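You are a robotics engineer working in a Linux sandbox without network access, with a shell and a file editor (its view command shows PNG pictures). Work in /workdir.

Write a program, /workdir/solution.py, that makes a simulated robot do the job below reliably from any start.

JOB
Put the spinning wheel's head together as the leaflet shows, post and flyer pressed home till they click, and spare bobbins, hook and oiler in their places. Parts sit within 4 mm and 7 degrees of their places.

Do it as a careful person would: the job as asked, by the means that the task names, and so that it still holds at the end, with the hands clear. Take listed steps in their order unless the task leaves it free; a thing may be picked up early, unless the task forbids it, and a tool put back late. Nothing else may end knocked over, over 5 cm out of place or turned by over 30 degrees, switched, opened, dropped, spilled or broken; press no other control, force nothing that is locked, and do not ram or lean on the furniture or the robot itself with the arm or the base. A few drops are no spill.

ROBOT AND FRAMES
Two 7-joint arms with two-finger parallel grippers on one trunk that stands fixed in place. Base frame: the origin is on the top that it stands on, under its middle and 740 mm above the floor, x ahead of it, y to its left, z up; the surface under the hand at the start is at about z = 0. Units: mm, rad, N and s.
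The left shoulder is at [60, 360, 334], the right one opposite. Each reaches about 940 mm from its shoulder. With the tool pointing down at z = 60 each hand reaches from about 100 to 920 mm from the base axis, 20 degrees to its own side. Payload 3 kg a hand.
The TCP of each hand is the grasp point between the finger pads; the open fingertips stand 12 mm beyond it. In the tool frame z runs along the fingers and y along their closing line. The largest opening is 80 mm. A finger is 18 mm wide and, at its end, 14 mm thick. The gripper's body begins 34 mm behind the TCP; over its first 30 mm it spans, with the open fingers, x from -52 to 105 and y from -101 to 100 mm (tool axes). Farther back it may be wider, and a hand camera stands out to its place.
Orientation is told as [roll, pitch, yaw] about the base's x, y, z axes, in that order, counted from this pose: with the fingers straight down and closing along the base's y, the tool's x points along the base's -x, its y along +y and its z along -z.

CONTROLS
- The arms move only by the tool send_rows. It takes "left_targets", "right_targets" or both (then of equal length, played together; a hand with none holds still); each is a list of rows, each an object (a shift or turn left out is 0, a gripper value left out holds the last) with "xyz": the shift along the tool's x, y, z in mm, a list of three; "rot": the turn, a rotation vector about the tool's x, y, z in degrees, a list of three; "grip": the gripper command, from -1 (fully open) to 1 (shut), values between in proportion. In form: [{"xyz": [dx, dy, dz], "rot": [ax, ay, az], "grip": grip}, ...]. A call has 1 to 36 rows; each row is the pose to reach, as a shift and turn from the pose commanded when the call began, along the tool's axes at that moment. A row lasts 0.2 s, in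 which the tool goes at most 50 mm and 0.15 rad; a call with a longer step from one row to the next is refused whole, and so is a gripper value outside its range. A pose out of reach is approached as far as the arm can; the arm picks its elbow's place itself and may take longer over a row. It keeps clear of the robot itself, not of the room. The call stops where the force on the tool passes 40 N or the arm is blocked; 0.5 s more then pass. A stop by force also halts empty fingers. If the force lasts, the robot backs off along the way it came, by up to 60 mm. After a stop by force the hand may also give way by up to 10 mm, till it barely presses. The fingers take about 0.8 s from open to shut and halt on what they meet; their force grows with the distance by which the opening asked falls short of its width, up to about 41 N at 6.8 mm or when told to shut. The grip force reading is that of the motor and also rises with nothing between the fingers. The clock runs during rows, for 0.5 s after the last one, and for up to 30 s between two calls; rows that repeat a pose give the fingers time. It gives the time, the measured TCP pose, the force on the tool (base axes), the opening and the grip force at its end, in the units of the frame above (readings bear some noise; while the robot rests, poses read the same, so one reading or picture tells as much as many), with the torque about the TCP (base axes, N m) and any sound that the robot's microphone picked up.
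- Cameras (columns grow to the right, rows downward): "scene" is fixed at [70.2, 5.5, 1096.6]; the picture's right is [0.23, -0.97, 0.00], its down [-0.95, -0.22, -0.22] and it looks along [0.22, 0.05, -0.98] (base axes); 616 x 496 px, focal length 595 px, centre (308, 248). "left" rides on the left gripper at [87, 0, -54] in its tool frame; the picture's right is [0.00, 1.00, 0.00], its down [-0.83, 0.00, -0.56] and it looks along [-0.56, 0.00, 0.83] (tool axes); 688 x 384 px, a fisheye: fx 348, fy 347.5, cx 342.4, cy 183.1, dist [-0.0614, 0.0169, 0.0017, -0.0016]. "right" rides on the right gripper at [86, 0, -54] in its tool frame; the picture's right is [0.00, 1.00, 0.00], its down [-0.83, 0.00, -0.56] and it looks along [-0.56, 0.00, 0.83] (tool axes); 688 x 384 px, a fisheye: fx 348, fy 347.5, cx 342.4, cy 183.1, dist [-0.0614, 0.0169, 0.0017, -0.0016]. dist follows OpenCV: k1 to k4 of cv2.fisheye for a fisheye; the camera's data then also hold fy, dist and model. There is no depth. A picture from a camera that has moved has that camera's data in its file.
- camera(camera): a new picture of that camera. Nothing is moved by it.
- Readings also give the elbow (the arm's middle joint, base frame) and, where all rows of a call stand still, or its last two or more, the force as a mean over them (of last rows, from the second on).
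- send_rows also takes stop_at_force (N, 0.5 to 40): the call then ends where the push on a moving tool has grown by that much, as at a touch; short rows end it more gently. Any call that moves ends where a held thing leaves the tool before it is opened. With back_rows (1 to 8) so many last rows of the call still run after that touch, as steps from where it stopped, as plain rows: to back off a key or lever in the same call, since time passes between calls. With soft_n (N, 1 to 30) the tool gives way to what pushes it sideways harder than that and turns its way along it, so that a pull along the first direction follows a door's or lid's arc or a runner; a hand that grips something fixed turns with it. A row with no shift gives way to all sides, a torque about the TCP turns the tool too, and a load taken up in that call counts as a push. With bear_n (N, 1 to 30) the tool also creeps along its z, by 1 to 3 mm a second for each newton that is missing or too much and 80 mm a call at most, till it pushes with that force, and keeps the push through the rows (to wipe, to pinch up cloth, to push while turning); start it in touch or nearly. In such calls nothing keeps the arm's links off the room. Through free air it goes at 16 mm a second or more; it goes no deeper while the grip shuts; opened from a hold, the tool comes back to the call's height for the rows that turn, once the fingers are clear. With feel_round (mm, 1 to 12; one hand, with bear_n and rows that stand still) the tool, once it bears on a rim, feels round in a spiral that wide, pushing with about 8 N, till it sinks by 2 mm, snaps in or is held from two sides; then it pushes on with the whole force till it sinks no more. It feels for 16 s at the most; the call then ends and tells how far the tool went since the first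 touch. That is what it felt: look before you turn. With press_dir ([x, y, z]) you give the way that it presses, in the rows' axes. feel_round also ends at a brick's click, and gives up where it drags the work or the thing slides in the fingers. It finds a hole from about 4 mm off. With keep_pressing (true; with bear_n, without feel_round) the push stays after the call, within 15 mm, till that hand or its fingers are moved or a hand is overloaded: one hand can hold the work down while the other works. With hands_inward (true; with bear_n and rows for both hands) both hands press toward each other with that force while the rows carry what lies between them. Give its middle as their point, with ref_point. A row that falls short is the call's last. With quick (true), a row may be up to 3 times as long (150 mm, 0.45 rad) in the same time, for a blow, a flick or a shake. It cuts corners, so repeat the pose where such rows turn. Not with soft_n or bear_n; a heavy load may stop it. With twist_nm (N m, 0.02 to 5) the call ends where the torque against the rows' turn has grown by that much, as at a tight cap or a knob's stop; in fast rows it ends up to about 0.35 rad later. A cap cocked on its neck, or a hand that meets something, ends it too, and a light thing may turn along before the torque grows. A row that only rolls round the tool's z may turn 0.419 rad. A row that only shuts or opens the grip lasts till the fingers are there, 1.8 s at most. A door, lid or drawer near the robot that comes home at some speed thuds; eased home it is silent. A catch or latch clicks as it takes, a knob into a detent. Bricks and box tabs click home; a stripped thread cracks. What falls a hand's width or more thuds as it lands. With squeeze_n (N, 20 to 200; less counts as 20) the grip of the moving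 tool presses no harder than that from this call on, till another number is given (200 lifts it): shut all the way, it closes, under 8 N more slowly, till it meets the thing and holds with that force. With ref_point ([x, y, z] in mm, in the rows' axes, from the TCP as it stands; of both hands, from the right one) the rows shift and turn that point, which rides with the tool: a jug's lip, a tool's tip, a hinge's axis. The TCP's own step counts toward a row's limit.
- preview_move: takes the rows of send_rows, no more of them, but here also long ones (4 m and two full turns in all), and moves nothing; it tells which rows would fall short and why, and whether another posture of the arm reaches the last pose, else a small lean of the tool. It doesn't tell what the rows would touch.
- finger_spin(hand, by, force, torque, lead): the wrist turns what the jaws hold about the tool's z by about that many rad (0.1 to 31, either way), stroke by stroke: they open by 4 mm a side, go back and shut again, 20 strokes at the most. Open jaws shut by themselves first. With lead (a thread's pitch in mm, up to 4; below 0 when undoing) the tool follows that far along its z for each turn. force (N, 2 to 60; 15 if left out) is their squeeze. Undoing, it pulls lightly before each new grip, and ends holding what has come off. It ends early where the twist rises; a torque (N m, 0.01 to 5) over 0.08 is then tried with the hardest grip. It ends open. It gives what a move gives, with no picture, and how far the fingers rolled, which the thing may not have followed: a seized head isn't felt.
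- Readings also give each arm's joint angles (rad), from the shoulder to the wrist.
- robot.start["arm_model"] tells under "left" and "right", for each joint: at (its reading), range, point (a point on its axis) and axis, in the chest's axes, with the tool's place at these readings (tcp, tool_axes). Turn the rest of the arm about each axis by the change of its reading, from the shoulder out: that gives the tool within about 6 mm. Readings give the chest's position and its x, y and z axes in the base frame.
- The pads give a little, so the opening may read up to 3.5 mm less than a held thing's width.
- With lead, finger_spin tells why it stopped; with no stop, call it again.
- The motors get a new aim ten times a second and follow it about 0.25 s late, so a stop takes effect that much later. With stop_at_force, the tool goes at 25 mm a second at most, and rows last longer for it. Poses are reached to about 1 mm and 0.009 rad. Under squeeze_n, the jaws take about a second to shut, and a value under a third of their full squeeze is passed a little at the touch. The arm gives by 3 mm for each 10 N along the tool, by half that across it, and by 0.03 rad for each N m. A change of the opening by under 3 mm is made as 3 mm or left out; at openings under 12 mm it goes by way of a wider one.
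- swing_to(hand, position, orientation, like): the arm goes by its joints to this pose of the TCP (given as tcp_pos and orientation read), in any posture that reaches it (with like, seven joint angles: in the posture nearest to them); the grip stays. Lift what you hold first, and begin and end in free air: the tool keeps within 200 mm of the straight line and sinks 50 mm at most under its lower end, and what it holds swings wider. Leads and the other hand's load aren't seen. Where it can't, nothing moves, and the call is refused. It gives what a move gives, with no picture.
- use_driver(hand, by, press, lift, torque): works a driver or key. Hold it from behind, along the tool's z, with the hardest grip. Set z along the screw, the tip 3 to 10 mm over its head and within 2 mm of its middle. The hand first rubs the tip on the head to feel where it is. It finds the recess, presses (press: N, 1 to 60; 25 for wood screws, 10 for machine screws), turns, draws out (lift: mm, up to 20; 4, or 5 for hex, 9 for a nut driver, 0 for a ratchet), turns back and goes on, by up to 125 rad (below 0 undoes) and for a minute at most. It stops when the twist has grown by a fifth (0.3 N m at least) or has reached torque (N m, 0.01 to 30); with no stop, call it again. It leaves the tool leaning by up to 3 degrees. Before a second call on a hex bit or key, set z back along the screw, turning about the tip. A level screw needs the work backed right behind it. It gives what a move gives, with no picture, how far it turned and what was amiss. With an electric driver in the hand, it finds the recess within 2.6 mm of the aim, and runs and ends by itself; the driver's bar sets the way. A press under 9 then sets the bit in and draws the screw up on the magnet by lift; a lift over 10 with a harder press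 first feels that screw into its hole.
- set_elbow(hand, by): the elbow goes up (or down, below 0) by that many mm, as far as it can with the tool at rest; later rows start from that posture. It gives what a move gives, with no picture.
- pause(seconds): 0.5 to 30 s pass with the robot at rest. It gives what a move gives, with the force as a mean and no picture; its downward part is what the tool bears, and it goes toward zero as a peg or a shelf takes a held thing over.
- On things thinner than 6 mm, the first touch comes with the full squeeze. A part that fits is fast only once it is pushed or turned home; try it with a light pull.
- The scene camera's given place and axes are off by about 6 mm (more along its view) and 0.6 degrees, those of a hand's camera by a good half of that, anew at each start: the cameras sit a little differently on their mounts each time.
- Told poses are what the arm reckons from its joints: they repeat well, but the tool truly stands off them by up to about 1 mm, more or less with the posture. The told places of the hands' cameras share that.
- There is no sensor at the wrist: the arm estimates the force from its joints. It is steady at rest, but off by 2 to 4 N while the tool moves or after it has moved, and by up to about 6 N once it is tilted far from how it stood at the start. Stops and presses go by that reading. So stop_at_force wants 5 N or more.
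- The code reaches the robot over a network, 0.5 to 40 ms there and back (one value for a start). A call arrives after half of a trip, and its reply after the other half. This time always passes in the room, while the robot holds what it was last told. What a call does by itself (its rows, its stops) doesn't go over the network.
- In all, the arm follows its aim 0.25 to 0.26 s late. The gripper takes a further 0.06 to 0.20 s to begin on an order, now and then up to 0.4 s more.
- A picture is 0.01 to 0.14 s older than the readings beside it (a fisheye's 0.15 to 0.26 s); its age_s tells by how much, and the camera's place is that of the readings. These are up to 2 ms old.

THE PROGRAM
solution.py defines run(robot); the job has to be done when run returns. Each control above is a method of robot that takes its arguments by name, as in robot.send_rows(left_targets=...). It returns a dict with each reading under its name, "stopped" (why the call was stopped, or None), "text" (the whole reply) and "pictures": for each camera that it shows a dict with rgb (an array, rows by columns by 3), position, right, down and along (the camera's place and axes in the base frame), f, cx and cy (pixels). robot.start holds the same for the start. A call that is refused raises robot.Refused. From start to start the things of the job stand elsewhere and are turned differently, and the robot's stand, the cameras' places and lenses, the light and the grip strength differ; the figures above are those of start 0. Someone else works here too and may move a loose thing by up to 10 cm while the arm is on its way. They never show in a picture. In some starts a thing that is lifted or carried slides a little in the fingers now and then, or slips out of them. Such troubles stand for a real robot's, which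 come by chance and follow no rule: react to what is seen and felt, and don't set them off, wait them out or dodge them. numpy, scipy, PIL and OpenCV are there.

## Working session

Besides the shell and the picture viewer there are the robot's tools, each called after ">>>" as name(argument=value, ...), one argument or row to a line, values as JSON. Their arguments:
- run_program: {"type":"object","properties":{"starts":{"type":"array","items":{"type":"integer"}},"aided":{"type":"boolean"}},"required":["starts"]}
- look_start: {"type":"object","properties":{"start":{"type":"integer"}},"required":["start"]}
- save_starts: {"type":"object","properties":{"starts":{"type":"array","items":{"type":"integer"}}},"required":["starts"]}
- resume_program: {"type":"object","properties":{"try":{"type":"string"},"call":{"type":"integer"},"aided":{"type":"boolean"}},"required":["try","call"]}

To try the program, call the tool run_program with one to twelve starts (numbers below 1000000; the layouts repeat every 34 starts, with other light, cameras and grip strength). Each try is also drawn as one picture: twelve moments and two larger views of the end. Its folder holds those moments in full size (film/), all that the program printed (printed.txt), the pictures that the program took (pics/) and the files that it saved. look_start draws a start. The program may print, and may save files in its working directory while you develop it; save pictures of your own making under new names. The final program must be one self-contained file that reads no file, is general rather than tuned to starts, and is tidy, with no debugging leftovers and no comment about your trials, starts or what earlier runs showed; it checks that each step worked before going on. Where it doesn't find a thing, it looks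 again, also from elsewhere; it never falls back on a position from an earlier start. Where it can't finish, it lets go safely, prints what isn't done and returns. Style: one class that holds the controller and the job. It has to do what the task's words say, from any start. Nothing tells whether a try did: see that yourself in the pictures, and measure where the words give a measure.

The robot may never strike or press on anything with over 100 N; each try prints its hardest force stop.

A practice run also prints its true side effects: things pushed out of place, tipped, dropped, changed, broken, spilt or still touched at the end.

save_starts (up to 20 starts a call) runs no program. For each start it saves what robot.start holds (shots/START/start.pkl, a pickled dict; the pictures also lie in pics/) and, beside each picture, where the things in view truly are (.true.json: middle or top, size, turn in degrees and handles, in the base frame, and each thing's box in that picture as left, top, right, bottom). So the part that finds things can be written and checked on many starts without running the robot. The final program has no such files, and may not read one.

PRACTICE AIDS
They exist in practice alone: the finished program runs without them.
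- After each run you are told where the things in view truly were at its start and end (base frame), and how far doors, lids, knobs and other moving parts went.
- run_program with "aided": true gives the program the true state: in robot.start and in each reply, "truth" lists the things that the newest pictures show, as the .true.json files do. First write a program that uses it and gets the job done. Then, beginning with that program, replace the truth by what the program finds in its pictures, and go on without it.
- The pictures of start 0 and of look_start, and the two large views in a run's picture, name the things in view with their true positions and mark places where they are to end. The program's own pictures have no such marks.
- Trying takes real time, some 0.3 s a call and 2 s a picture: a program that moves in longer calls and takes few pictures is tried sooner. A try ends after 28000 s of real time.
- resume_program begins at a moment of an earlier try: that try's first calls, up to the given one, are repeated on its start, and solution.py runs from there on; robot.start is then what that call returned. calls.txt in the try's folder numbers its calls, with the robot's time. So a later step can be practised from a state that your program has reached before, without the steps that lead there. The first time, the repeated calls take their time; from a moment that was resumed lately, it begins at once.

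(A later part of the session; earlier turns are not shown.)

```bash
cd /workdir/my; cat sv.py; cat b3.py; cat z11.py; cat z6.py; cat log.py
```

```text
"""sv.py run idx,idx [cols] : views with model overlays as believed at the time"""
from vt import *
run=sys.argv[1]; vs=load(run); idx=[int(i) for i in sys.argv[2].split(',')] if len(sys.argv)>2 else range(len(vs))
j=job(int(run.split('start')[1])); ims=[]
print([(i,v.camera[0],v.tag,round(v.clock)) for i,v in enumerate(vs)] if len(vs)<30 else len(vs))
for i in [i for i in idx if i<len(vs)]:
    v=vs[i]; j.at=dict(v.at); j.mount=v.mount
    im=np.clip(v.rgb*1.35,0,255).astype(np.uint8).copy()
    if len(sys.argv)<5:
        P=dict(j.at); P.update({l:v.tools[h]@g for h,(w,l,g) in v.holds.items() if l})
        for n,T in P.items():
            if 'board' in n or n=='leaflet': continue
            l=j.traced(v,j.eye(v),MODELS[n],T,pack(j.bodies(v,[n])),4)
            for p in l.pixels.round().astype(int): im[p[1],p[0]]=(0,255,255)
    im=np.ascontiguousarray(im[::-1,::-1] if v.lens is not None else im); cv2.putText(im,'%d %s'%(i,v.camera),(5,15),0,.5,(255,255,255),1); ims.append(im)
tile(ims,int(sys.argv[3]) if len(sys.argv)>3 else 2,'v.png')
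from bench import *
from vt import tile
ims=[]
for a in sys.argv[1:]:
    run,name,i=a.split(':'); i=int(i); run=glob.glob('../runs/0[34]*start'+run)[-1].split('/')[-1]; vs=load(run); v=vs[i]; j=setup(run,vs,i,name)
    im=np.clip(v.rgb*1.35,0,255).astype(np.uint8).copy()
    for t in {tuple(t['centre']) for w in vs[i:i+9] for t in w.truth if t['name']==TRUE[name]}:
        p=project(v,spot(inverse(j.eye(v)),t)); cv2.circle(im,tuple(int(x) for x in p),40,(0,255,255),1)
    im=np.ascontiguousarray(im[::-1,::-1] if v.lens is not None else im); cv2.putText(im,a,(5,15),0,.5,(255,255,255),1); ims.append(im)
tile(ims,3,'v.png')
from z9 import *
from vt import load
def at_view(run,i):
    v=load(run)[i]; j=T(int(run.split('start')[1])%34); j.ev=[]; j.name=''; j.at=dict(v.at); j.on=dict(v.on); j.keep_out=v.keep_out; j.top=v.top; j.room=surroundings(j.top[0][1],*j.top[1]); j.first_at=dict(j.at)
    for a in j.arms.values(): j.robot.r.put(a.hand,RESTING)
    j.note(j.robot.r.r); return j
def failed(run,name):
    import glob
    for f in glob.glob('../runs/%s/state*.pkl'%run):
        d=pickle.load(open(f,'rb'))
        if d.get('name')==name:
            j=at_view(run,20); j.at=d['at']; j.on=d['on']; j.first_at=d['first_at']; j.name=name; return j
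CASES=[('036_start284',89,'inner pin'),('036_start287',104,'knob'),('036_start261',96,'outer pin'),('036_start272',83,'inner pin'),('036_start290',111,'red bobbin'),('036_start281',50,'spindle'),('036_start287',44,'spindle'),('035_start249',63,'inner pin')]
def get(k):
    r,i,n=CASES[k]; j=at_view(r,min(i,len(load(r))-1)); j.name=n; return j,n
if __name__=='__main__':
    C=[get(k) for k in range(len(CASES))]
    for j,n in C: print(n,f1(spot(j.at[n])) if n in j.at else None)
    I=[plot(j,n,200,1.2) for j,n in C]
    cv2.imwrite('v.png',np.vstack([np.hstack(I[:4]),np.hstack(I[4:])]))
"""z6.py run name idx,idx;idx.. : find on recorded views"""
from log import *
from vt import load, job
def setup(run,vs,i,name):
    j=job(int(run.split('start')[1])); v=vs[i]; j.at=dict(v.at); j.on=dict(v.on); j.mount=v.mount; j.keep_out=v.keep_out; j.top=v.top; j.table_tint=v.table_tint
    j.room=surroundings(j.top[0][1],*j.top[1]); j.first_base=j.at['base']; j.first_at=dict(j.at); j.on.pop(name,None); j.forget(name); return j
def err(name,T,vs,i):
    p=spot(T,(0,0,MID.get(name,0)))
    for v in vs[i::-1][:6]:
        c=[t for t in v.truth if t['name']==TRUE[name]]
        if c: return min(np.linalg.norm(p-t['centre']) for t in c)
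    return -1
if __name__=='__main__':
    run,name=sys.argv[1:3]; vs=load(run)
    for g in sys.argv[3].split(';'):
        idx=[int(i) for i in g.split(',')]; j=setup(run,vs,idx[-1],name); t=time.time()
        r=j.find(name,[vs[i] for i in idx])
        print(g,['%.2f%s s%.2f e%.0f'%(i.rating,'R'*int(i.raised),i.score,err(name,i.pose,vs,idx[-1])) for i in r[:5]],'%.0fs'%(time.time()-t),flush=True)
"""dev subclass with step logging"""
from devjob import *
import functools, traceback
TRUE={'base':'spinning head base','post':'bearing post','spindle':'whorl spindle','washer':'leather washer','empty bobbin':'empty bobbin','flyer':'wooden flyer','knob':'tension knob','inner pin':'steel bobbin pin','outer pin':'steel bobbin pin','red bobbin':'red wool bobbin','green bobbin':'green wool bobbin','oiler':'yellow oiler','hook':'blue threading hook','spindle board':'spindle parts board','bobbin board':'bobbin board'}
MID={'base':15,'post':52.5,'spindle':61,'flyer':-20,'knob':2,'hook':54,'oiler':40,'spindle board':25,'bobbin board':18}
def f1(v): return '('+' '.join('%.1f'%x for x in np.ravel(v))+')'
def d6(T): return f1(untwist(T)*(1,1,1,57.3,57.3,57.3))
class Log(Dev):
    def __init__(s,robot):
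        s.dbg_found=[]; s.depth=0; s.truth={}; s.calls=0
        s.out=open('log.txt','w') if type(robot).__name__!='Fake' else sys.stdout
        import sol
        def tell(*a):
            s.say('>>>',*a)
            if sys.exc_info()[0] and not issubclass(sys.exc_info()[0],(Setback,Slip)): traceback.print_exc(file=sys.stdout)
            if s.out is not sys.stdout: print('%.0f'%s.reply.get('clock',0),*a,flush=True)
        sol.print=tell
        super().__init__(robot)
    def say(s,*a):
        print('%5.0f #%d v%d'%(s.reply.get('clock',0),sum(v[0] for v in s.robot.t.values()),len(s.views)-1),' '*s.depth,*a,flush=True,file=s.out)
    def snap(s,camera):
        n=len(s.robot.truths); v=super().snap(camera); v.truth=s.robot.truths[-1] if len(s.robot.truths)>n else []; v.on=dict(s.on); v.keep_out=list(s.keep_out); v.top=s.top; v.table_tint=dict(s.table_tint); s.views.append(SimpleNamespace(truth=v.truth)); s.store(v); return v
    def store(s,v):
        d={k:x for k,x in vars(v).items() if k not in('image','tint')}; d['rgb']=cv2.imencode('.png',v.rgb,[cv2.IMWRITE_PNG_COMPRESSION,1])[1]
        with open('views.stream','ab') as f: pickle.dump(d,f)
    def err(s,name,T=None):
        """belief minus truth from the last views"""
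        T=s.at.get(name) if T is None else T
        if T is None: return ''
        p=spot(T,(0,0,MID.get(name,0)))
        for v in s.views[::-1][:3]:
            c=[t for t in v.truth if t['name']==TRUE[name]]
            if c:
                t=min(c,key=lambda t:np.linalg.norm(p-t['centre']))
                return 'err%s tilt %d'%(f1(p-t['centre']),t['tilt'])+(' dyaw %.1f'%((np.degrees(np.arctan2(T[1,0],T[0,0]))-t['yaw']+180)%360-180) if name not in PARTS else '')
        return ''
    def note(s,reply):
        if reply.get('stopped') or reply.get('heard'):
            s.reply=reply; s.say('   !',str(reply.get('stopped'))[:75],[np.round(reply[h+'_joint angles'],3).tolist() for h in HANDS if 'changed by' not in str(reply.get('stopped')) and reply.get('stopped')],reply.get('heard') or '','F',f1(reply['left_wrist_force']),f1(reply['right_wrist_force']))
        for k,v in reply.items():
            if 'leant' in k or 'leant' in str(v)[:300] and k!='text': s.say('   LEANT',k,str(v)[:100],[np.round(reply[h+'_joint angles'],3).tolist() for h in HANDS]); print('LEANT',k,str(v)[:80],'%.0f'%reply['clock'])
        super().note(reply)
    def fit(s,items,views,*a,**k):
        old=[i.pose for i in items]; super().fit(items,views,*a,**k)
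        s.its+=items
        if not s.quiet:
            for i,o in zip(items,old): s.say('fit',i.names[0],d6(inverse(i.axes)@i.pose@inverse(o)@i.axes),'sup %.2f n %d'%(i.support,i.count),s.err(i.names[0],s.arms[i.hand].tool@i.pose if i.hand else i.pose))
    quiet=False; its=[]
    def refit(s,name,views):
        s.quiet=True; s.its=[]; o=s.at[name]
        try: r=super().refit(name,views)
        finally: s.quiet=s.aiming
        if s.aiming and r and s.at[name] is s.its[0].pose: return r
        s.say('refit',name,r,*['%s sup %.2f n %d%s'%(f1((untwist(i.pose@inverse(o)@shift(*spot(o)))-np.r_[spot(o),0,0,0])[[0,1,5]]*(1,1,57.3)),i.support,i.count,'*'*(i.pose is s.at[name])) for i in s.its],s.err(name)); return r
    def find(s,name,views,*a):
        s.quiet=True; t=time.process_time()
        try: r=super().find(name,views,*a)
        finally: s.quiet=False
        s.say('find',name,len(views),*(['%.2f'%r[0].rating,'raised'*int(r[0].raised),f1(spot(r[0].pose)),s.err(name,r[0].pose)] if r else []),' '.join('%.2f'%i.rating for i in r[1:4]),'%.0fs'%(time.process_time()-t)); return r
    def take(s,arm,name,hold):
        s.tag=name; s.say('TAKE',name,arm.hand,'hold',[h.pose is hold.pose for h in PARTS[name].holds].index(True),hold.askew is not None,f1(hold.pose[:3,3]),f1(hold.pose[:3,2]),hold.width,hold.early)
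        super().take(arm,name,hold); s.say('took w %.1f'%arm.width,d6(arm.grip@hold.pose))
    def enter(s,arm,roll,offsets):
        r=super().enter(arm,roll,offsets); s.say('enter',len(offsets),r is not None,'F',f1(arm.force)); return r
    def let_go(s,arm,clear):
        name=arm.load; s.say('let go',name,'F',f1(arm.force),'w %.1f'%arm.width,'rel',f1(spot(inverse(s.place_of(name))@arm.tool@arm.grip))); super().let_go(arm,clear)
    def take_aim(s,arm):
        g=arm.grip; b=s.at['base']; name=arm.load; s.quiet=True; s.its=[]; r=None; s.aiming=True
        try: r=super().take_aim(arm); return r
        finally:
            s.quiet=s.aiming=False; I=s.its[-14:]
            if len(I)==14 and arm.load:
                k=max(range(7),key=lambda k:(I[2*k].evidence+I[2*k+1].evidence)*(1 if k else 1.05))
                s.say('aim',name,r,'W'*s.other(arm).watching,'grip',d6(arm.grip@inverse(g)),'sup %.2f n %d'%(I[2*k].support,I[2*k].count),'base',k,f1(spot(s.at['base'],mouth(name))-spot(b,mouth(name))),'sup %.2f n %d'%(I[2*k+1].support,I[2*k+1].count),s.err(name,arm.tool@arm.grip),s.err('base'))
    aiming=False
    def route(s,arm,goal):
        t=time.process_time(); r=super().route(arm,goal); t=time.process_time()-t
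        if not r[1] or t>3: s.say('route',arm.hand,r[1],len(r[0]),'%.0fs'%t,np.round(arm.joints,2).tolist(),np.round(goal,2).tolist(),'other',np.round(s.other(arm).joints,2).tolist())
        if not r[1] or t>2: s.keep_state('route',arm=arm.hand,goal=goal,ok=r[1])
        return r
    def swing(s,arm,joints,halvings=2):
        if halvings<2: s.say('swing refused',arm.hand,halvings,np.round(arm.joints,2).tolist(),np.round(joints,2).tolist())
        return super().swing(arm,joints,halvings)
    def reach(s,stations,*a,**k):
        seen=[]
        try: return super().reach((seen.append(x) or x for x in stations),*a,**k)
        except NoPlan:
            if seen or sys._getframe(1).f_code.co_name not in('shove','sweep'): s.say('reach failed',len(seen),sys._getframe(1).f_code.co_name); s.keep_state('reach')
            raise
    states=0
    def keep_state(s,what,**k):
        if s.states>40: return
        import pickle; s.states+=1; s.say('state',s.states)
        pickle.dump(dict(what=what,at=s.at,on=s.on,keep_out=s.keep_out,top=s.top,room=s.room,setbacks=s.setbacks,first_at=s.first_at,arms=s.arms,**k),open(('/workdir/my/hard/%d_'%s.n if s.out is sys.stdout else '')+'state%d.pkl'%s.states,'wb'))
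    def map_table(s,views):
        super().map_table(views); s.say('table',s.top,len(s.keep_out))
    def note_spindle(s,out):
        super().note_spindle(out); s.say('spindle out %.1f'%out,s.err('spindle'))
    def in_place(s,name,views):
        r=super().in_place(name,views); s.say('in_place',name,r); return r
    def score(s):
        if not s.robot.truths or not s.first_at: return
        n=len(s.views); s.setbacks=0; s.snap('scene')
        with suppress(Setback): s.look(s.points_of('base')+60*Z,330,without=s.group('base'))
        T=[t for v in s.views[n:] for t in v.truth]; b=[t for t in T if t['name']==TRUE['base']][0]
        B=shift(*b['centre'][:2])@turn(Z,b['yaw']); out=[]
        for name in PARTS:
            c=[t for t in T if t['name']==TRUE[name]]
            if not c: out.append(name+' unseen'); continue
            p=spot(PLACES[name],(0,0,MID.get(name,0))); t=min(c,key=lambda t:np.linalg.norm(spot(inverse(B),t['centre'])-p)); e=spot(inverse(B),t['centre'])-p
            tilt=min(t['tilt']%90,-t['tilt']%90)
            if np.linalg.norm(e)>2.5 or tilt>3 or name in ON_AXLE: out.append('%s %s'%(name[:4],f1(e))+' tilt %d'%t['tilt']*(tilt>2))
        print('SCORE',out,'base moved %.0f'%np.linalg.norm(spot(B)-spot(s.first_at['base'])),'t %.0f'%s.reply['clock'])
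    def work(s):
        try: super().work(); s.score()
        except Exception: traceback.print_exc(file=sys.stdout)
        finally: s.save()
def traced(name):
    def f(s,*a,**k):
        s.say(name.upper(),*[getattr(x,'hand',x) if not isinstance(x,np.ndarray) else f1(spot(x) if x.shape==(4,4) else x) for x in a if isinstance(x,(str,SimpleNamespace,np.ndarray))]); s.depth+=1
        try: return getattr(super(Log,s),name)(*a,**k)
        finally: s.depth-=1
    setattr(Log,name,f)
for n in ('locate','put','set_down','drag','back_spindle','observe','press_home','see_to','better_base','detour','make_way','lay_aside','shed','gauge_spindle','feed_spindle','shove'): traced(n)
class TimeUp(BaseException): pass
class Drop(Log):
    """lets parts fall while they are carried"""
    def __init__(s,robot,every=2,limit=3500):
        super().__init__(robot); import os,re
        m=re.search(r'start(\d+)',os.getcwd()); h=int(m.group(1)) if m else int(robot.start['pictures']['scene']['rgb'][::7,::7].sum())
        s.rng=np.random.default_rng(h); s.drops=list(PARTS)[h%every::every]; s.count=None; s.limit=limit; s.failed=[]; s.lost=0
    def note(s,reply):
        super().note(reply)
        if time.time()-s.t0>getattr(s,'limit',1e9): raise TimeUp
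    def work(s):
        try: super().work()
        except TimeUp: print('TIME UP',s.tag)
    def search(s,name,*a):
        try: return super().search(name,*a)
        except Setback: s.lost+=1; raise
    def assemble(s,name):
        if s.lost>0 or s.setbacks>5: raise Setback('dev: given up')
        super().assemble(name)
    def see_to(s,name):
        if any(p in s.failed for p in GOES_ON.get(name,[])+list(ahead_of(name))): s.failed.append(name); return
        s.lost=0
        try: super().see_to(name)
        except Setback:
            print('FAILED',name); s.failed.append(name); s.keep_state('failed',name=name)
            for arm in s.arms.values():
                with suppress(Setback,Slip): s.lay_aside(arm)
            for p in PARTS:
                if p not in s.at: s.at[p]=shift(-500,0,0)
    def line_up(s,arm,*a):
        if arm.load in s.drops:
            s.drops.remove(arm.load); s.count=int(s.rng.integers(0,3))
            if s.rng.random()<.4: s.drop(arm)
        try: return super().line_up(arm,*a)
        finally: s.count=None
    def drop(s,arm):
        s.count=None; s.say('DROP',arm.load,f1(spot(arm.tool)))
        s.robot.send_rows(**{arm.hand+'_targets':[{'grip':max(1-(arm.width+10)/40,-1)}]*4}); s.jaws(arm,0)
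    def travel(s,arm,way):
        if s.count is not None and arm.load and way:
            for k,goal in enumerate(way):
                if k==min(s.count,len(way)-1):
                    super().travel(arm,[arm.joints+(goal-arm.joints)*s.rng.uniform(.2,1)]); s.drop(arm)
                super().travel(arm,[goal])
        else: super().travel(arm,way)
```

```bash
cd /workdir/my; cat src/2_models.py
```

```text
# ---------------------------------------------------------------- the things

Model = namedtuple('Model', 'solids rims')
ALONG_X = turn(Y, 90)
FLIP = turn(X, 180)
BASE_TOP, BOARD_TOP = 30.0, 20.0
MORTISE, OILER_HOLE, HOOK_HOLE = (-60, -40), (-115, 45), (-60, 45)
PIN_HOLES = (25, 45), (105, 45)
POST_TOP, BORE, TENON = 128.0, 96.0, 23.0
SHAFT, WHORL = 146.0, 24.0


def bobbin(stuff, radius):
    return Model([rod(-42.5, -35.3, 25.7, 'beech', fillet=2), rod(-35.3, 35.3, radius, stuff),
                  rod(35.3, 42.5, 25.7, 'beech', fillet=2)],
                 [hole(shift(z=42.5), 9.6), hole(FLIP @ shift(z=42.5), 9.6)])


def slab(length, width, height, stuff, fillet=0.0, corner=0.0, at=np.eye(4)):
    return box((-length / 2, length / 2), (-width / 2, width / 2), (0, height), stuff, fillet, corner, at)


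PIN = Model([rod(-59, 58.5, 4, 'steel', fillet=0.5)], [])
MODELS = {
    'base': Model([slab(290, 160, BASE_TOP, 'mahogany', 4, 20)],
                  [hole(shift(*MORTISE, BASE_TOP), 24.3, 30.4), hole(shift(*OILER_HOLE, BASE_TOP), 25.8),
                   hole(shift(*HOOK_HOLE, BASE_TOP), 15.8)] + [hole(shift(*p, BASE_TOP), 9.4) for p in PIN_HOLES]),
    'spindle board': Model([slab(220, 215, BOARD_TOP, 'beech', 1.7, 8), box((45, 57), (-82.5, -52.5), (20, 49), 'beech')],
                           [hole(shift(-75, 77.5, BOARD_TOP), 26.2), hole(shift(0, 2.5, BOARD_TOP), 9.6),
                            hole(shift(75, 2.5, BOARD_TOP), 24.4, 30.6)]),
    'bobbin board': Model([slab(220, 215, BOARD_TOP, 'beech', 1.7, 8)]
                          + [box((x, x + 6), (-22, 78), (20, 32), 'beech') for x in (-88, -30)], []),
    'post': Model([box((-18, 18), (-20, 20), (0, POST_TOP), 'mahogany', 4),
                   box((-15, 15), (-12, 12), (-TENON, 0), 'mahogany', 1)],
                  [hole(turn(Z, a) @ shift(18, 0, BORE) @ ALONG_X, d) for a in (0, 180) for d in (8.6, 17.3)]
                  + [hole(shift(z=POST_TOP), 9)]),
    'spindle': Model([rod(-24, -20.8, 21, 'beech'), rod(-20.8, -12.3, 15.2, 'beech'), rod(-12.3, -9.8, 26.8, 'beech'),
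                      rod(-9.8, -3, 19, 'beech'), rod(-3, 0, 27, 'beech'), rod(0, SHAFT, 4, 'steel', fillet=1.5)], []),
    'washer': Model([rod(-2.5, 2.5, 14, 'black', fillet=0.5)], [hole(shift(z=2.5), 10), hole(FLIP @ shift(z=2.5), 10)]),
    'empty bobbin': bobbin('beech', 10.3),
    'red bobbin': bobbin('red', 21.4),
    'green bobbin': bobbin('green', 21.4),
    'flyer': Model([box((-8.5, 8.5), (-43.5, 43.5), (0, 20), 'mahogany', 2), rod(20, 40, 8, 'brass'),
                    box((-5, 5), (-43.5, -33), (-80, 0), 'mahogany', 2), box((-5, 5), (33, 43.5), (-80, 0), 'mahogany', 2)],
                   [hole(FLIP, 9.5)]),
    'knob': Model([rod(-18, 0, 3.8, 'beech'), rod(0, 5, 6.7, 'beech', top=11), rod(5, 16.6, 11, 'beech'),
                   rod(16.6, 22, 11, 'beech', top=7)], []),
    'inner pin': PIN,
    'outer pin': PIN,
    'hook': Model([rod(0, 54, 7, 'blue', fillet=1), rod(54, 108, 0.8, 'steel')], []),
    'oiler': Model([rod(0, 50, 12, 'yellow', fillet=1), rod(50, 56, 12, 'yellow', top=6), rod(56, 63, 6, 'red'),
                    rod(63, 80, 6, 'red', top=1.6)], []),
}

TOPS = {'base': BASE_TOP, 'spindle board': BOARD_TOP, 'bobbin board': BOARD_TOP}

# The seats that the boards have for their parts.
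SEATS = {
    'spindle board': {'spindle': shift(-60.3, -67.5, 47) @ ALONG_X, 'hook': shift(-75, 2.5, 6),
                      'inner pin': shift(0, 77.5, 65), 'outer pin': shift(75, 77.5, 65)},
    'bobbin board': {'washer': shift(-85, -66.7, 25) @ ALONG_X, 'empty bobbin': shift(12.5, -65.5, 45.7) @ ALONG_X,
                     'flyer': shift(-16.8, 27.3, 38) @ ALONG_X,
                     'red bobbin': shift(70, 2.6, 62.5), 'green bobbin': shift(70, 77.6, 62.5)},
}

# How a thing may rest on a flat top: the tilt of its axis, and its roll about that axis.
UPRIGHT_OR_LYING = (0, 0), (90, 0)
RESTS = {'post': ((0, 0), (180, 0), (90, 0), (90, 90)), 'spindle': ((0, 0), (99, 0)), 'flyer': ((88, 0),),
         'knob': ((0, 0), (180, 0), (90, 0)), 'inner pin': ((90, 0),), 'outer pin': ((90, 0),),
         **dict.fromkeys(('washer', 'empty bobbin', 'red bobbin', 'green bobbin', 'hook', 'oiler'), UPRIGHT_OR_LYING),
         **dict.fromkeys(TOPS, ((0, 0),))}

# The tilts at which a part is set down, so that it neither rolls nor topples.
STEADY = {'post': (0, 90), 'knob': (0,), 'oiler': (0,), 'hook': (0, 90), 'spindle': (0,), 'washer': (0,),
          **dict.fromkeys(('empty bobbin', 'red bobbin', 'green bobbin'), (0,))}

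# Spots on the base and on a board where a part can be set down.
CLEARINGS = {'base': [(x, y, BASE_TOP) for x in (-15, 40, 95) for y in (-45, 0)],
             'spindle board': [(x, y, BOARD_TOP) for x in (-37, 37) for y in (-15, 35)]}

# Where the parts belong on the base.
POST = shift(*MORTISE, BASE_TOP)
AXLE = POST @ shift(-18, 0, BORE) @ ALONG_X
PLACES = {'post': POST, 'spindle': AXLE, 'washer': AXLE @ shift(z=38.5), 'empty bobbin': AXLE @ shift(z=83.5),
          'flyer': AXLE @ shift(z=130), 'knob': POST @ shift(z=POST_TOP),
          'inner pin': shift(*PIN_HOLES[0], 65), 'outer pin': shift(*PIN_HOLES[1], 65),
          'red bobbin': shift(*PIN_HOLES[0], 72.5), 'green bobbin': shift(*PIN_HOLES[1], 72.5),
          'oiler': shift(*OILER_HOLE, 6), 'hook': shift(*HOOK_HOLE, 6)}


def short_of(name, mm):
    """The shift that takes a part back along its way in."""
    return shift(z=-mm if name == 'spindle' else mm)


def ahead_of(name):
    """The parts that a part pushes along the spindle."""
    return THREADED[:THREADED.index(name)] if name in THREADED else ()


def mouth(name):
    """Where on the base a part's way in begins."""
    return spot(PLACES[name] @ short_of(name, PARTS[name].entry), PARTS[name].tip * Z)


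def combined(placed):
    """One model of several, each at its pose."""
    return Model(*([piece._replace(pose=T @ piece.pose) for T, model in placed for piece in model[kind]] for kind in (0, 1)))


def easel(front, width):
    """A leaflet on its stand, from the pose of the middle of its front edge, with x pointing back."""
    sides = -width / 2, width / 2
    return [box((0, 30), sides, (0, 300), 'paper', at=front @ turn(Y, 26.8)), box((40, 200), sides, (0, 70), 'paper', at=front),
            box((100, 170), sides, (0, 190), 'paper', at=front)]


def drawn_in(fences):
    """Fences without their margin."""
    return [s._replace(half=s.half - 14) for s in fences]


def surroundings(wall, right, left):
    """The wall beyond the table, and the space behind the robot and off the table's ends, where furniture may stand unseen."""
    return [box((wall, 1000), (-3000, 3000), (-100, 2000), 'other'), box((-1000, -130), (-3000, 3000), (-100, 300), 'other'),
            box((-1000, 100), (left + 60, 3000), (-100, 500), 'other'), box((-1000, 100), (-3000, right - 60), (-100, 500), 'other')]


def middle_of(model):
    solids = pack([(np.eye(4), model.solids)])
    return np.average(solids.centre, 0, solids.half.prod(1))


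def resting(model, tilt, roll):
    T = turn(Y, tilt) @ turn(Z, roll)
    return shift(*-spot(T, middle_of(model))[:2], -extents(pack([(T, model.solids)]))[0].min()) @ T


def yaws(name, tilt, step):
    """The turns on the table, in steps, in which a thing with a tilt looks different."""
    on_end = name in PARTS and tilt % 180 == 0
    return range(0, 360 // len(PARTS[name].turns) if on_end else 180 if name in REVERSIBLE else 360, 15 if on_end else step)


def settled(model, T, ground):
    """The pose into which a part tips when it is let down on the table and on some low solids."""
    balls, middle = fill(model.solids, 4, True), middle_of(model)
    ground = pick_out(ground, distances(ground, spot(T, middle)[None])[0] < np.linalg.norm(balls[:, :3] - middle, axis=1).max() + 30)
    for tipping in (1.5, 5), (0.4,):
        tips = np.array([np.eye(4)] + [turn(axis, degrees) for axis in ANY_ROLL[::3, :3, 0] for degrees in tipping])
        for _ in range(20):
            poses = shift(*spot(T, middle)) @ tips @ shift(*-spot(T, middle)) @ T
            centres = carry(poses, balls[:, :3])
            lifts = np.max(heights(ground, centres.reshape(-1, 3)).reshape(len(poses), -1) + balls[:, 3] - centres[..., 2], 1)
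            best = np.argmin(lifts - 0.04 * max(tipping) * (np.arange(len(tips)) == 0))
            T = shift(z=lifts[best]) @ poses[best]
            if not best:
                break
    return T


# A hold is the tool's pose in a part's frame. With the fingers in the way, the part has to be let go
# `early` mm before it is home; a hold whose `early` is None serves only to move the part elsewhere.
# In a narrow place the fingers come in a pose that is `askew`, and turn the part as they shut.
Hold = namedtuple('Hold', 'pose width cost early askew', defaults=[None])
# A part looks the same after any of its `turns`; its `tip`, a height on its axis, meets the way in `entry` mm before it is home.
Part = namedtuple('Part', 'holds turns squeeze tip entry')
ANY_ROLL = np.array([turn(Z, roll) for roll in range(0, 360, 15)])
HALF_TURNS = ANY_ROLL[::12]
REVERSIBLE = 'washer', 'empty bobbin', 'red bobbin', 'green bobbin', 'inner pin', 'outer pin'
THREADED = 'washer', 'empty bobbin', 'flyer'
ON_AXLE = 'spindle', *THREADED
GOES_ON = {'spindle': ['post'], 'knob': ['post'], 'red bobbin': ['inner pin'], 'green bobbin': ['outer pin'],
           **dict.fromkeys(THREADED, ['post', 'spindle'])}


def holds(height, width, pitches, cost=0.0, short=0.0, rolls=(0,), early=0.0):
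    """Holds across a part: down its axis at pitch 0, else leaning over, with the camera on either side."""
    return [Hold(turn(Z, roll) @ shift(z=height) @ turn(Y, side * pitch + 180) @ shift(z=-short), width, cost, early)
            for pitch in pitches for side in ((1, -1) if pitch else (1,)) for roll in rolls]


def low_holds(height, width, pitches, cost, early=0.0):
    """Holds across a round part that keep the fingertips just off what it lies on."""
    return [hold for pitch in pitches for hold in holds(
        height, width, [pitch], cost, 12 - (width / 2 - 1 - 7 * np.cos(np.radians(pitch))) / np.sin(np.radians(pitch)), early=early)]


def pinches(height, width, radius, cost=0.0, early=0.0):
    """Holds from the side that close along a part's axis."""
    return [Hold(frame((radius, 0, height), -X, side * Y), width, cost, early) for side in (1, -1)]


def skewed(straight, axis, degrees):
    """Holds for which the fingers come turned either way about an axis of the tool."""
    return [hold._replace(askew=hold.pose @ turn(axis, skew), cost=3, early=None) for hold in straight for skew in (degrees, -degrees)]


def opening(hold):
    return min(hold.width + (14 if hold.askew is None else 25), 80)


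def post_holds(roll, width):
    def across(z, pitches):
        return holds(z, width, pitches, abs(z - 60) / 40, 9, [roll], None)

    return (holds(110, width, (0, 15, 30, 45, 60, 75), rolls=[roll]) + holds(85, width, (60, 75, 90), rolls=[roll])
            + holds(62, width, (60, 75, 90), 0.2, 6, [roll]) + [hold for z in (10, 37, 62, 90, 120) for hold in across(z, (55, 90, 125))]
            + skewed(across(20, (90,)) + across(62, (65, 90)) + across(100, (65, 90)), X, 17)
            + skewed(across(8, (105, 120)) + across(120, (60, 75)), Z, 20))


POST_HANDLES = holds(60, 40, (60, 75, 90)) + holds(110, 40, (0, 30, 45, 60, 75)) + holds(110, 36, (0, 30, 45, 60, 75), rolls=[90])
SHAFT_HANDLES = holds(SHAFT - 2, 8, (45, 60, 75))
PIN_PART = Part(holds(48, 8, (0, 15, 30), 0.2) + holds(15, 8, (45, 60), 0.1) + holds(45, 8, (45, 60, 75, 90), 0.4)
                + low_holds(0, 8, (90,), 0.5, None) + low_holds(20, 8, (90, 75), 0.5) + low_holds(48, 8, (90, 75, 62), 1), ANY_ROLL, 200, -59, 24)
SPARE_BOBBIN = Part(holds(39, 52, (0, 15, 30, 45), short=3) + holds(20, 43, (45, 60, 75, 90), 0.6), ANY_ROLL, 200, -42.5, 94)
PARTS = {
    'post': Part(post_holds(0, 40) + post_holds(90, 36), HALF_TURNS, 200, -TENON, TENON),
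    'spindle': Part(holds(-10, 54, (105, 120), short=-2) + holds(45, 8, (60, 75, 90, 105, 120), 0.5, early=64)
                    + holds(75, 8, (75, 90, 105), 0.9, early=94) + low_holds(45, 8, (90,), 2, 64) + low_holds(75, 8, (90,), 2, 94)
                    + holds(20, 8, (75, 90), 2, 4, early=None) + holds(-12, 54, (90, 135, 150), 2, 4, early=None), ANY_ROLL, 200, SHAFT, SHAFT),
    'washer': Part(holds(5, 28, (90,), short=8, early=2.5) + holds(4, 28, (75,), short=10, early=5)
                   + holds(5, 28, (90,), 1.0, 8, early=72) + holds(4, 28, (75,), 1.0, 10, early=72)
                   + pinches(0, 5, 18.5, 0.8, 35) + holds(10.5, 28, (0,), 1.5, early=90), ANY_ROLL, 20, -2.5, 110),
    'empty bobbin': Part(holds(0, 20.6, (90,)) + holds(-8, 20.6, (75,), 0.3) + holds(8, 20.6, (105,), 0.3)
                         + holds(39, 52, (30, 45, 60, 75, 90), 0.8) + holds(39, 52, (0,), 1.0, 3, early=None)
                         + pinches(39, 7.2, 25, 1.0) + pinches(-39, 7.2, 25, 1.5, 35), ANY_ROLL, 200, -42.5, 105),
    'flyer': Part(holds(31.5, 16, (90, 75), short=3, rolls=(0, 15, -15)) + holds(33, 16, (100, 108), 0.1, 4, (0, 10, -10))
                  + holds(35, 16, (60, 45), 0.4) + holds(31.5, 16, (90,), 0.5, 5.5) + holds(32.5, 16, (78,), 0.6, 7)
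                  + [hold._replace(pose=shift(y=40.2) @ hold.pose) for hold in holds(-25, 14.2, (90,), 1, 7, (0, 180), None)],
                  HALF_TURNS, 200, 0, 16),
    'knob': Part(holds(16, 22, (0, 15)) + holds(17, 22, (30, 45, 60)) + holds(13, 22, (75, 90, 105), 0.3, 4)
                 + holds(12, 22, (45, 60), 0.8, 5.5) + pinches(2, 40, 5, 0, None)
                 + holds(5.5, 22, (124,), 1, 7, early=None) + holds(10, 22, (140, 160), 1.5, 5, early=None), ANY_ROLL, 20, -18, 18),
    'inner pin': PIN_PART,
    'outer pin': PIN_PART,
    'red bobbin': SPARE_BOBBIN,
    'green bobbin': SPARE_BOBBIN,
    'oiler': Part(holds(50, 24, (0, 15), early=4) + holds(47, 24, (30,), early=4) + holds(43, 24, (45, 60, 75), 0.1, early=4)
                  + holds(50, 24, (15, 30), 0.8, early=14) + low_holds(43, 24, (45, 60, 75, 90), 0.8, 14),
                  ANY_ROLL, 20, 0, 24),
    'hook': Part(holds(46, 14, (40, 50, 60, 70, 80), early=4) + low_holds(42, 14, (45, 60, 75, 90), 0.8, 14)
                 + holds(85, 1.6, (0, 15, 30), 3.0), ANY_ROLL, 200, 0, 24),
}
```

```bash
cd /workdir/my; export OMP_NUM_THREADS=1 OPENBLAS_NUM_THREADS=1; python3 sv.py 037_start304 18,19,25,26,58,59 2 raw
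```

```text
77
```

View /workdir/my/v.png

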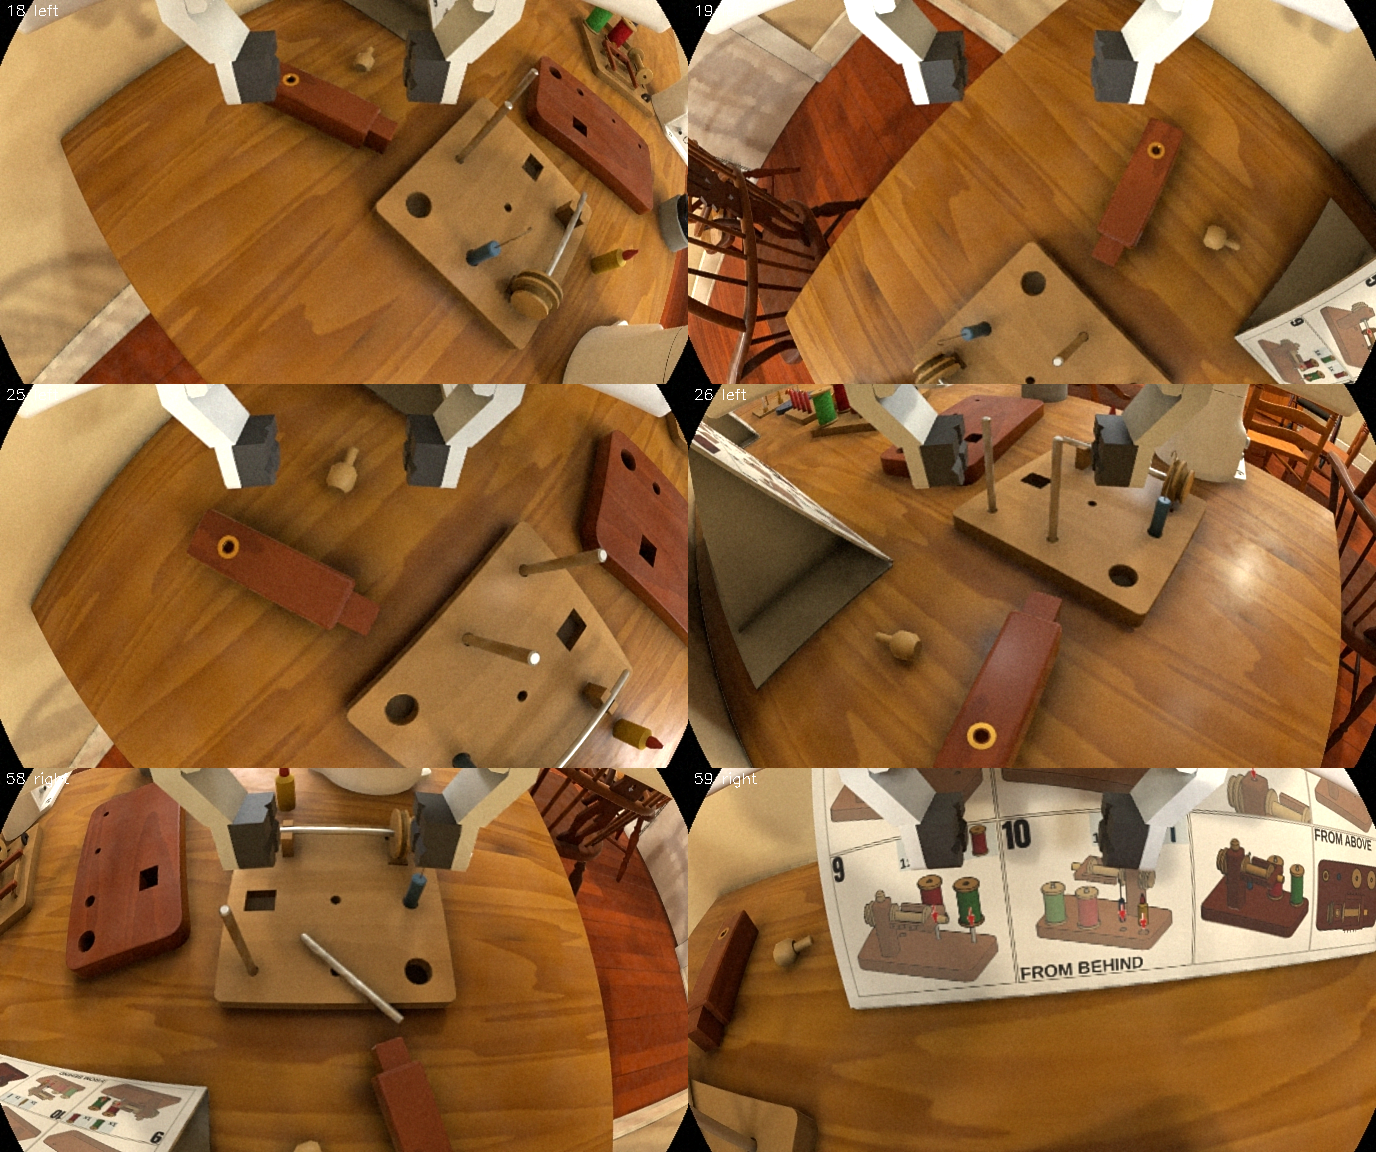

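```bash
cd /workdir/runs; F='refit|in_place|SEE_TO| PUT|took|given up|LAY_ASIDE|DETOUR|state|reach failed 0'; grep -v -E "$F" 037_start313/log.txt | cut -c1-170 | awk '/DROP outer pin/{p=1} p' | head -30; echo; grep -v -E "$F" 037_start316/log.txt | cut -c1-170 | awk '/DROP inner pin/{p=1} p' | head -40; echo;  grep -v -E "$F" 037_start325/log.txt | cut -c1-170 | awk '/DROP hook/{p=1} p' | head -40
```

```text
  959 #358 v74    DROP outer pin (412.5 95.0 185.5)
  962 #360 v74   >>> Setback with the outer pin: the outer pin slipped out of the fingers.
  962 #360 v74   SHED left
  969 #364 v74   LOCATE outer pin
  972 #366 v75    find outer pin 1 0.41  (566.9 -348.5 4.0) err(244.9 -256.5 -61.0) tilt 0 0.28 0.22 0.21 1s
  979 #369 v76    find outer pin 1 0.31  (569.2 -261.9 4.0) err(247.2 -169.9 -61.0) tilt 0 0.21 2s
  992 #373 v77    find outer pin 2 0.26  (651.1 -261.8 4.0) err(143.1 -311.8 0.0) tilt 90 0.20 0.20 4s
 1008 #379 v78    find outer pin 3 0.35  (655.1 -261.5 4.0) err(147.1 -311.5 0.0) tilt 90 0.34 0.28 5s
 1008 #379 v78   MAKE_WAY outer pin
 1008 #379 v78   MAKE_WAY outer pin
 1008 #379 v78    SHOVE outer pin
 1008 #379 v78   >>> Setback with the outer pin: no hand can take the outer pin.
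 1008 #379 v78   MAKE_WAY outer pin
 1008 #379 v78    SHOVE outer pin
 1008 #379 v78   >>> Setback with the outer pin: no hand can take the outer pin.
 1008 #379 v78   MAKE_WAY outer pin
 1008 #379 v78    SHOVE outer pin
 1008 #379 v78   >>> Setback with the outer pin: no hand can take the outer pin.
 1008 #379 v78   MAKE_WAY outer pin
 1008 #379 v78    SHOVE outer pin
 1008 #379 v78   >>> Setback with the outer pin: no hand can take the outer pin.
 1008 #379 v78   MAKE_WAY outer pin
 1008 #379 v78    SHOVE outer pin
 1008 #379 v78   >>> Setback with the outer pin: no hand can take the outer pin.
 1008 #379 v78   TAKE red bobbin right hold 3 False (1.5 0.0 41.6) (-0.5 0.0 -0.9) 52 0.0
 1042 #383 v79   fit red bobbin (-0.3 0.3 -0.2 0.0 0.1 -0.0) sup 0.76 n 238 err(-0.5 1.5 -0.5) tilt 0
 1055 #391 v80    aim red bobbin True  grip (0.0 0.3 -1.3 0.2 -0.2 0.1) sup 0.72 n 645 base 0 (0.4 1.8 0.2) sup 0.74 n 36 err(-0.8 0.7 0.8) tilt 0 err(-0.0 0.5 -0.0) tilt
 1060 #393 v80    enter 1 True F (0.8 -1.7 -1.0)
 1065 #394 v80       ! stopped in row 23 (right hand): the force on the tool changed by as much as []  F (0.9 1.5 -1.8) (1.4 -0.8 0.7)
 1065 #394 v80    let go red bobbin F (1.4 -0.8 0.7) w 51.0 rel (-0.2 0.3 1.1)

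  821 #360 v76    DROP inner pin (422.8 295.7 222.0)
  823 #362 v76   >>> Setback with the inner pin: the inner pin slipped out of the fingers.
  823 #362 v76   SHED left
  829 #366 v76   LOCATE inner pin
  836 #368 v77    find inner pin 1 0.27  (579.1 94.3 4.0) err(17.1 -191.7 -0.0) tilt 90 0.28 0.30 0.18 3s
  846 #371 v78    find inner pin 1 0.28  (578.2 93.6 4.0) err(16.2 -192.4 0.0) tilt 90 0.29 0.23 1s
  852 #373 v79    find inner pin 2 0.25  (522.8 61.4 4.0) err(113.8 -158.6 -61.0) tilt 0 0.19 0.19 3s
  865 #376 v80    find inner pin 3 0.42  (523.4 40.0 4.0) err(114.4 -180.0 -61.0) tilt 0 0.34 6s
  865 #376 v80   MAKE_WAY inner pin
  865 #376 v80   MAKE_WAY inner pin
  865 #376 v80    SHOVE inner pin
  865 #376 v80   >>> Setback with the inner pin: no hand can take the inner pin.
  865 #376 v80   MAKE_WAY inner pin
  865 #376 v80    SHOVE inner pin
  865 #376 v80   >>> Setback with the inner pin: no hand can take the inner pin.
  865 #376 v80   MAKE_WAY inner pin
  865 #376 v80    SHOVE inner pin
  865 #376 v80   >>> Setback with the inner pin: no hand can take the inner pin.
  865 #376 v80   MAKE_WAY inner pin
  865 #376 v80    SHOVE inner pin
  865 #376 v80   >>> Setback with the inner pin: no hand can take the inner pin.
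  865 #376 v80   TAKE outer pin left hold 1 False (0.0 0.0 48.0) (-0.3 0.0 -1.0) 8 0.0
  900 #380 v81   fit outer pin (-0.0 0.0 0.0 0.0 -0.0 0.0) sup 0.59 n 286 err(0.1 1.1 0.1) tilt 0
  911 #387 v82    aim outer pin True  grip (-0.0 0.1 -0.4 -0.0 0.7 -0.0) sup 0.70 n 436 base 0 (-0.6 0.2 -0.1) sup 0.60 n 187 err(-1.0 1.1 0.2) tilt 0 err(-0.5 0.5 -0.1) 
  916 #389 v82       ! stopped in row 6 (left hand): the force on the tool changed by as much as w []  F (-1.1 0.8 -0.5) (1.0 1.0 0.9)
  916 #390 v82    enter 1 False F (-1.2 0.9 -0.7)
  916 #390 v82    OBSERVE
  923 #394 v84    aim outer pin True W grip (-0.4 0.0 0.1 0.1 -0.5 0.0) sup 0.72 n 623 base 0 (0.3 0.2 -0.3) sup 0.71 n 335 err(0.1 0.7 0.5) tilt 1 err(-0.0 0.7 -0.4) til
  929 #396 v84    enter 1 True F (-2.5 -0.1 0.5)
  931 #397 v84       ! stopped in row 6 (left hand): the force on the tool changed by as much as w []  F (-2.3 0.9 2.7) (0.7 2.5 2.7)
  931 #397 v84    let go outer pin F (-2.3 0.9 2.7) w 7.2 rel (1.0 0.5 0.6)
  933 #400 v85    fit outer pin (0.1 0.1 0.4 -0.0 -0.3 -0.0) sup 0.67 n 271 err(-0.2 1.0 0.4) tilt 0
  933 #400 v85   TAKE green bobbin left hold 1 False (0.8 0.0 41.9) (-0.3 0.0 -1.0) 52 0.0
  952 #405 v86   fit green bobbin (0.2 -0.0 0.1 0.1 -0.2 -0.0) sup 0.64 n 537 err(0.5 0.8 -0.4) tilt 0
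  966 #412 v87    aim green bobbin True  grip (-1.3 0.4 0.5 -0.3 0.6 -0.1) sup 0.65 n 849 base 0 (0.4 -0.1 0.0) sup 0.64 n 43 err(1.0 1.2 0.3) tilt 1 err(0.5 0.4 -0.0) ti
  972 #414 v87    enter 1 True F (-3.0 2.3 0.2)
  978 #416 v87    let go green bobbin F (-2.3 3.2 1.3) w 50.9 rel (1.1 -0.2 0.4)
  980 #419 v88    fit green bobbin (-0.0 -0.2 0.7 0.1 -0.1 0.0) sup 0.72 n 560 err(0.6 1.0 0.3) tilt 0
  980 #419 v88   TAKE oiler left hold 3 False (0.0 0.0 47.0) (-0.5 0.0 -0.9) 24 4
  992 #423 v89   fit oiler (0.3 -0.9 0.1 -0.3 -0.4 0.0) sup 0.77 n 470 err(-0.0 0.8 0.1) tilt 0

 1248 #548 v103    DROP hook (364.3 625.2 100.0)
 1250 #550 v103   >>> Setback with the hook: the hook slipped out of the fingers.
 1250 #550 v103   SHED left
 1254 #554 v103   LOCATE hook
 1257 #556 v104    find hook 1 0.35 raised (357.8 624.0 19.9) err(-0.1 -5.3 12.8) tilt 0 0.34 0.40 0.21 5s
 1266 #558 v105    find hook 1 0.36 raised (356.6 624.3 19.9) err(-2.4 -3.6 12.8) tilt 0 0.36 0.28 0.24 3s
 1276 #560 v106    find hook 2 0.34 raised (357.2 625.3 17.4) err(-1.6 -2.5 10.3) tilt 0 0.34 0.34 0.21 4s
 1276 #560 v106    fit hook (-0.6 -0.7 -0.0 -0.0 -0.0 -0.7) sup 0.53 n 590 err(-2.3 -3.1 13.3) tilt 0
 1276 #560 v106   TAKE hook left hold 10 False (7.4 0.0 49.4) (-0.7 0.0 -0.7) 14 14
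 1288 #564 v107   fit hook (-1.5 0.6 -0.0 0.2 -0.0 0.1) sup 0.15 n 455 err(-3.8 -2.8 13.3) tilt 0
 1288 #564 v107   LOCATE hook
 1291 #566 v108    find hook 1 0.34 raised (355.9 625.9 19.9) err(-5.7 -1.6 12.7) tilt 0 0.35 0.33 0.26 5s
 1300 #568 v109    find hook 1 0.30 raised (356.4 627.2 20.6) err(-13.9 2.2 12.0) tilt 0 0.35 0.33 0.24 3s
 1308 #570 v110    find hook 2 0.34 raised (358.3 626.5 19.3) err(1.8 0.8 12.3) tilt 0 0.33 0.25 0.13 5s
 1308 #570 v110    fit hook (0.2 0.1 -0.0 0.0 0.0 -0.0) sup 0.54 n 597 err(2.0 0.9 13.2) tilt 0
 1308 #570 v110   >>> Setback with the hook: the hook had moved.
 1308 #570 v110   TAKE hook left hold 10 False (7.4 0.0 49.4) (-0.7 0.0 -0.7) 14 14
 1322 #573 v111   fit hook (0.3 0.8 -0.0 0.5 -0.2 -0.0) sup 0.62 n 454 err(2.1 1.2 13.2) tilt 0
 1330 #578 v111   LOCATE hook
 1334 #580 v112    find hook 1 0.21 raised (357.7 623.6 20.0) err(3.1 -5.5 12.6) tilt 7 0.16 0.15 6s
 1342 #582 v113    find hook 1 0.33 raised (356.7 624.5 20.0) err(-1.8 -2.4 12.5) tilt 7 0.30 0.22 0.14 4s
 1352 #584 v114    find hook 2 0.37 raised (357.9 626.6 18.3) err(-1.6 -2.4 10.4) tilt 7 0.37 0.36 0.18 7s
 1352 #584 v114    fit hook (-0.7 -0.4 0.0 0.0 0.0 -0.1) sup 0.05 n 476 err(-24.8 -2.7 -34.8) tilt 7
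 1352 #584 v114   >>> Setback with the hook: the fingers did not close on the hook.
 1352 #584 v114   TAKE hook left hold 10 False (7.4 0.0 49.4) (-0.7 0.0 -0.7) 14 14
 1366 #586 v115   fit hook (1.3 0.9 -0.0 -0.9 0.2 -1.8) sup 0.49 n 456 err(-0.2 -0.4 10.5) tilt 7
```

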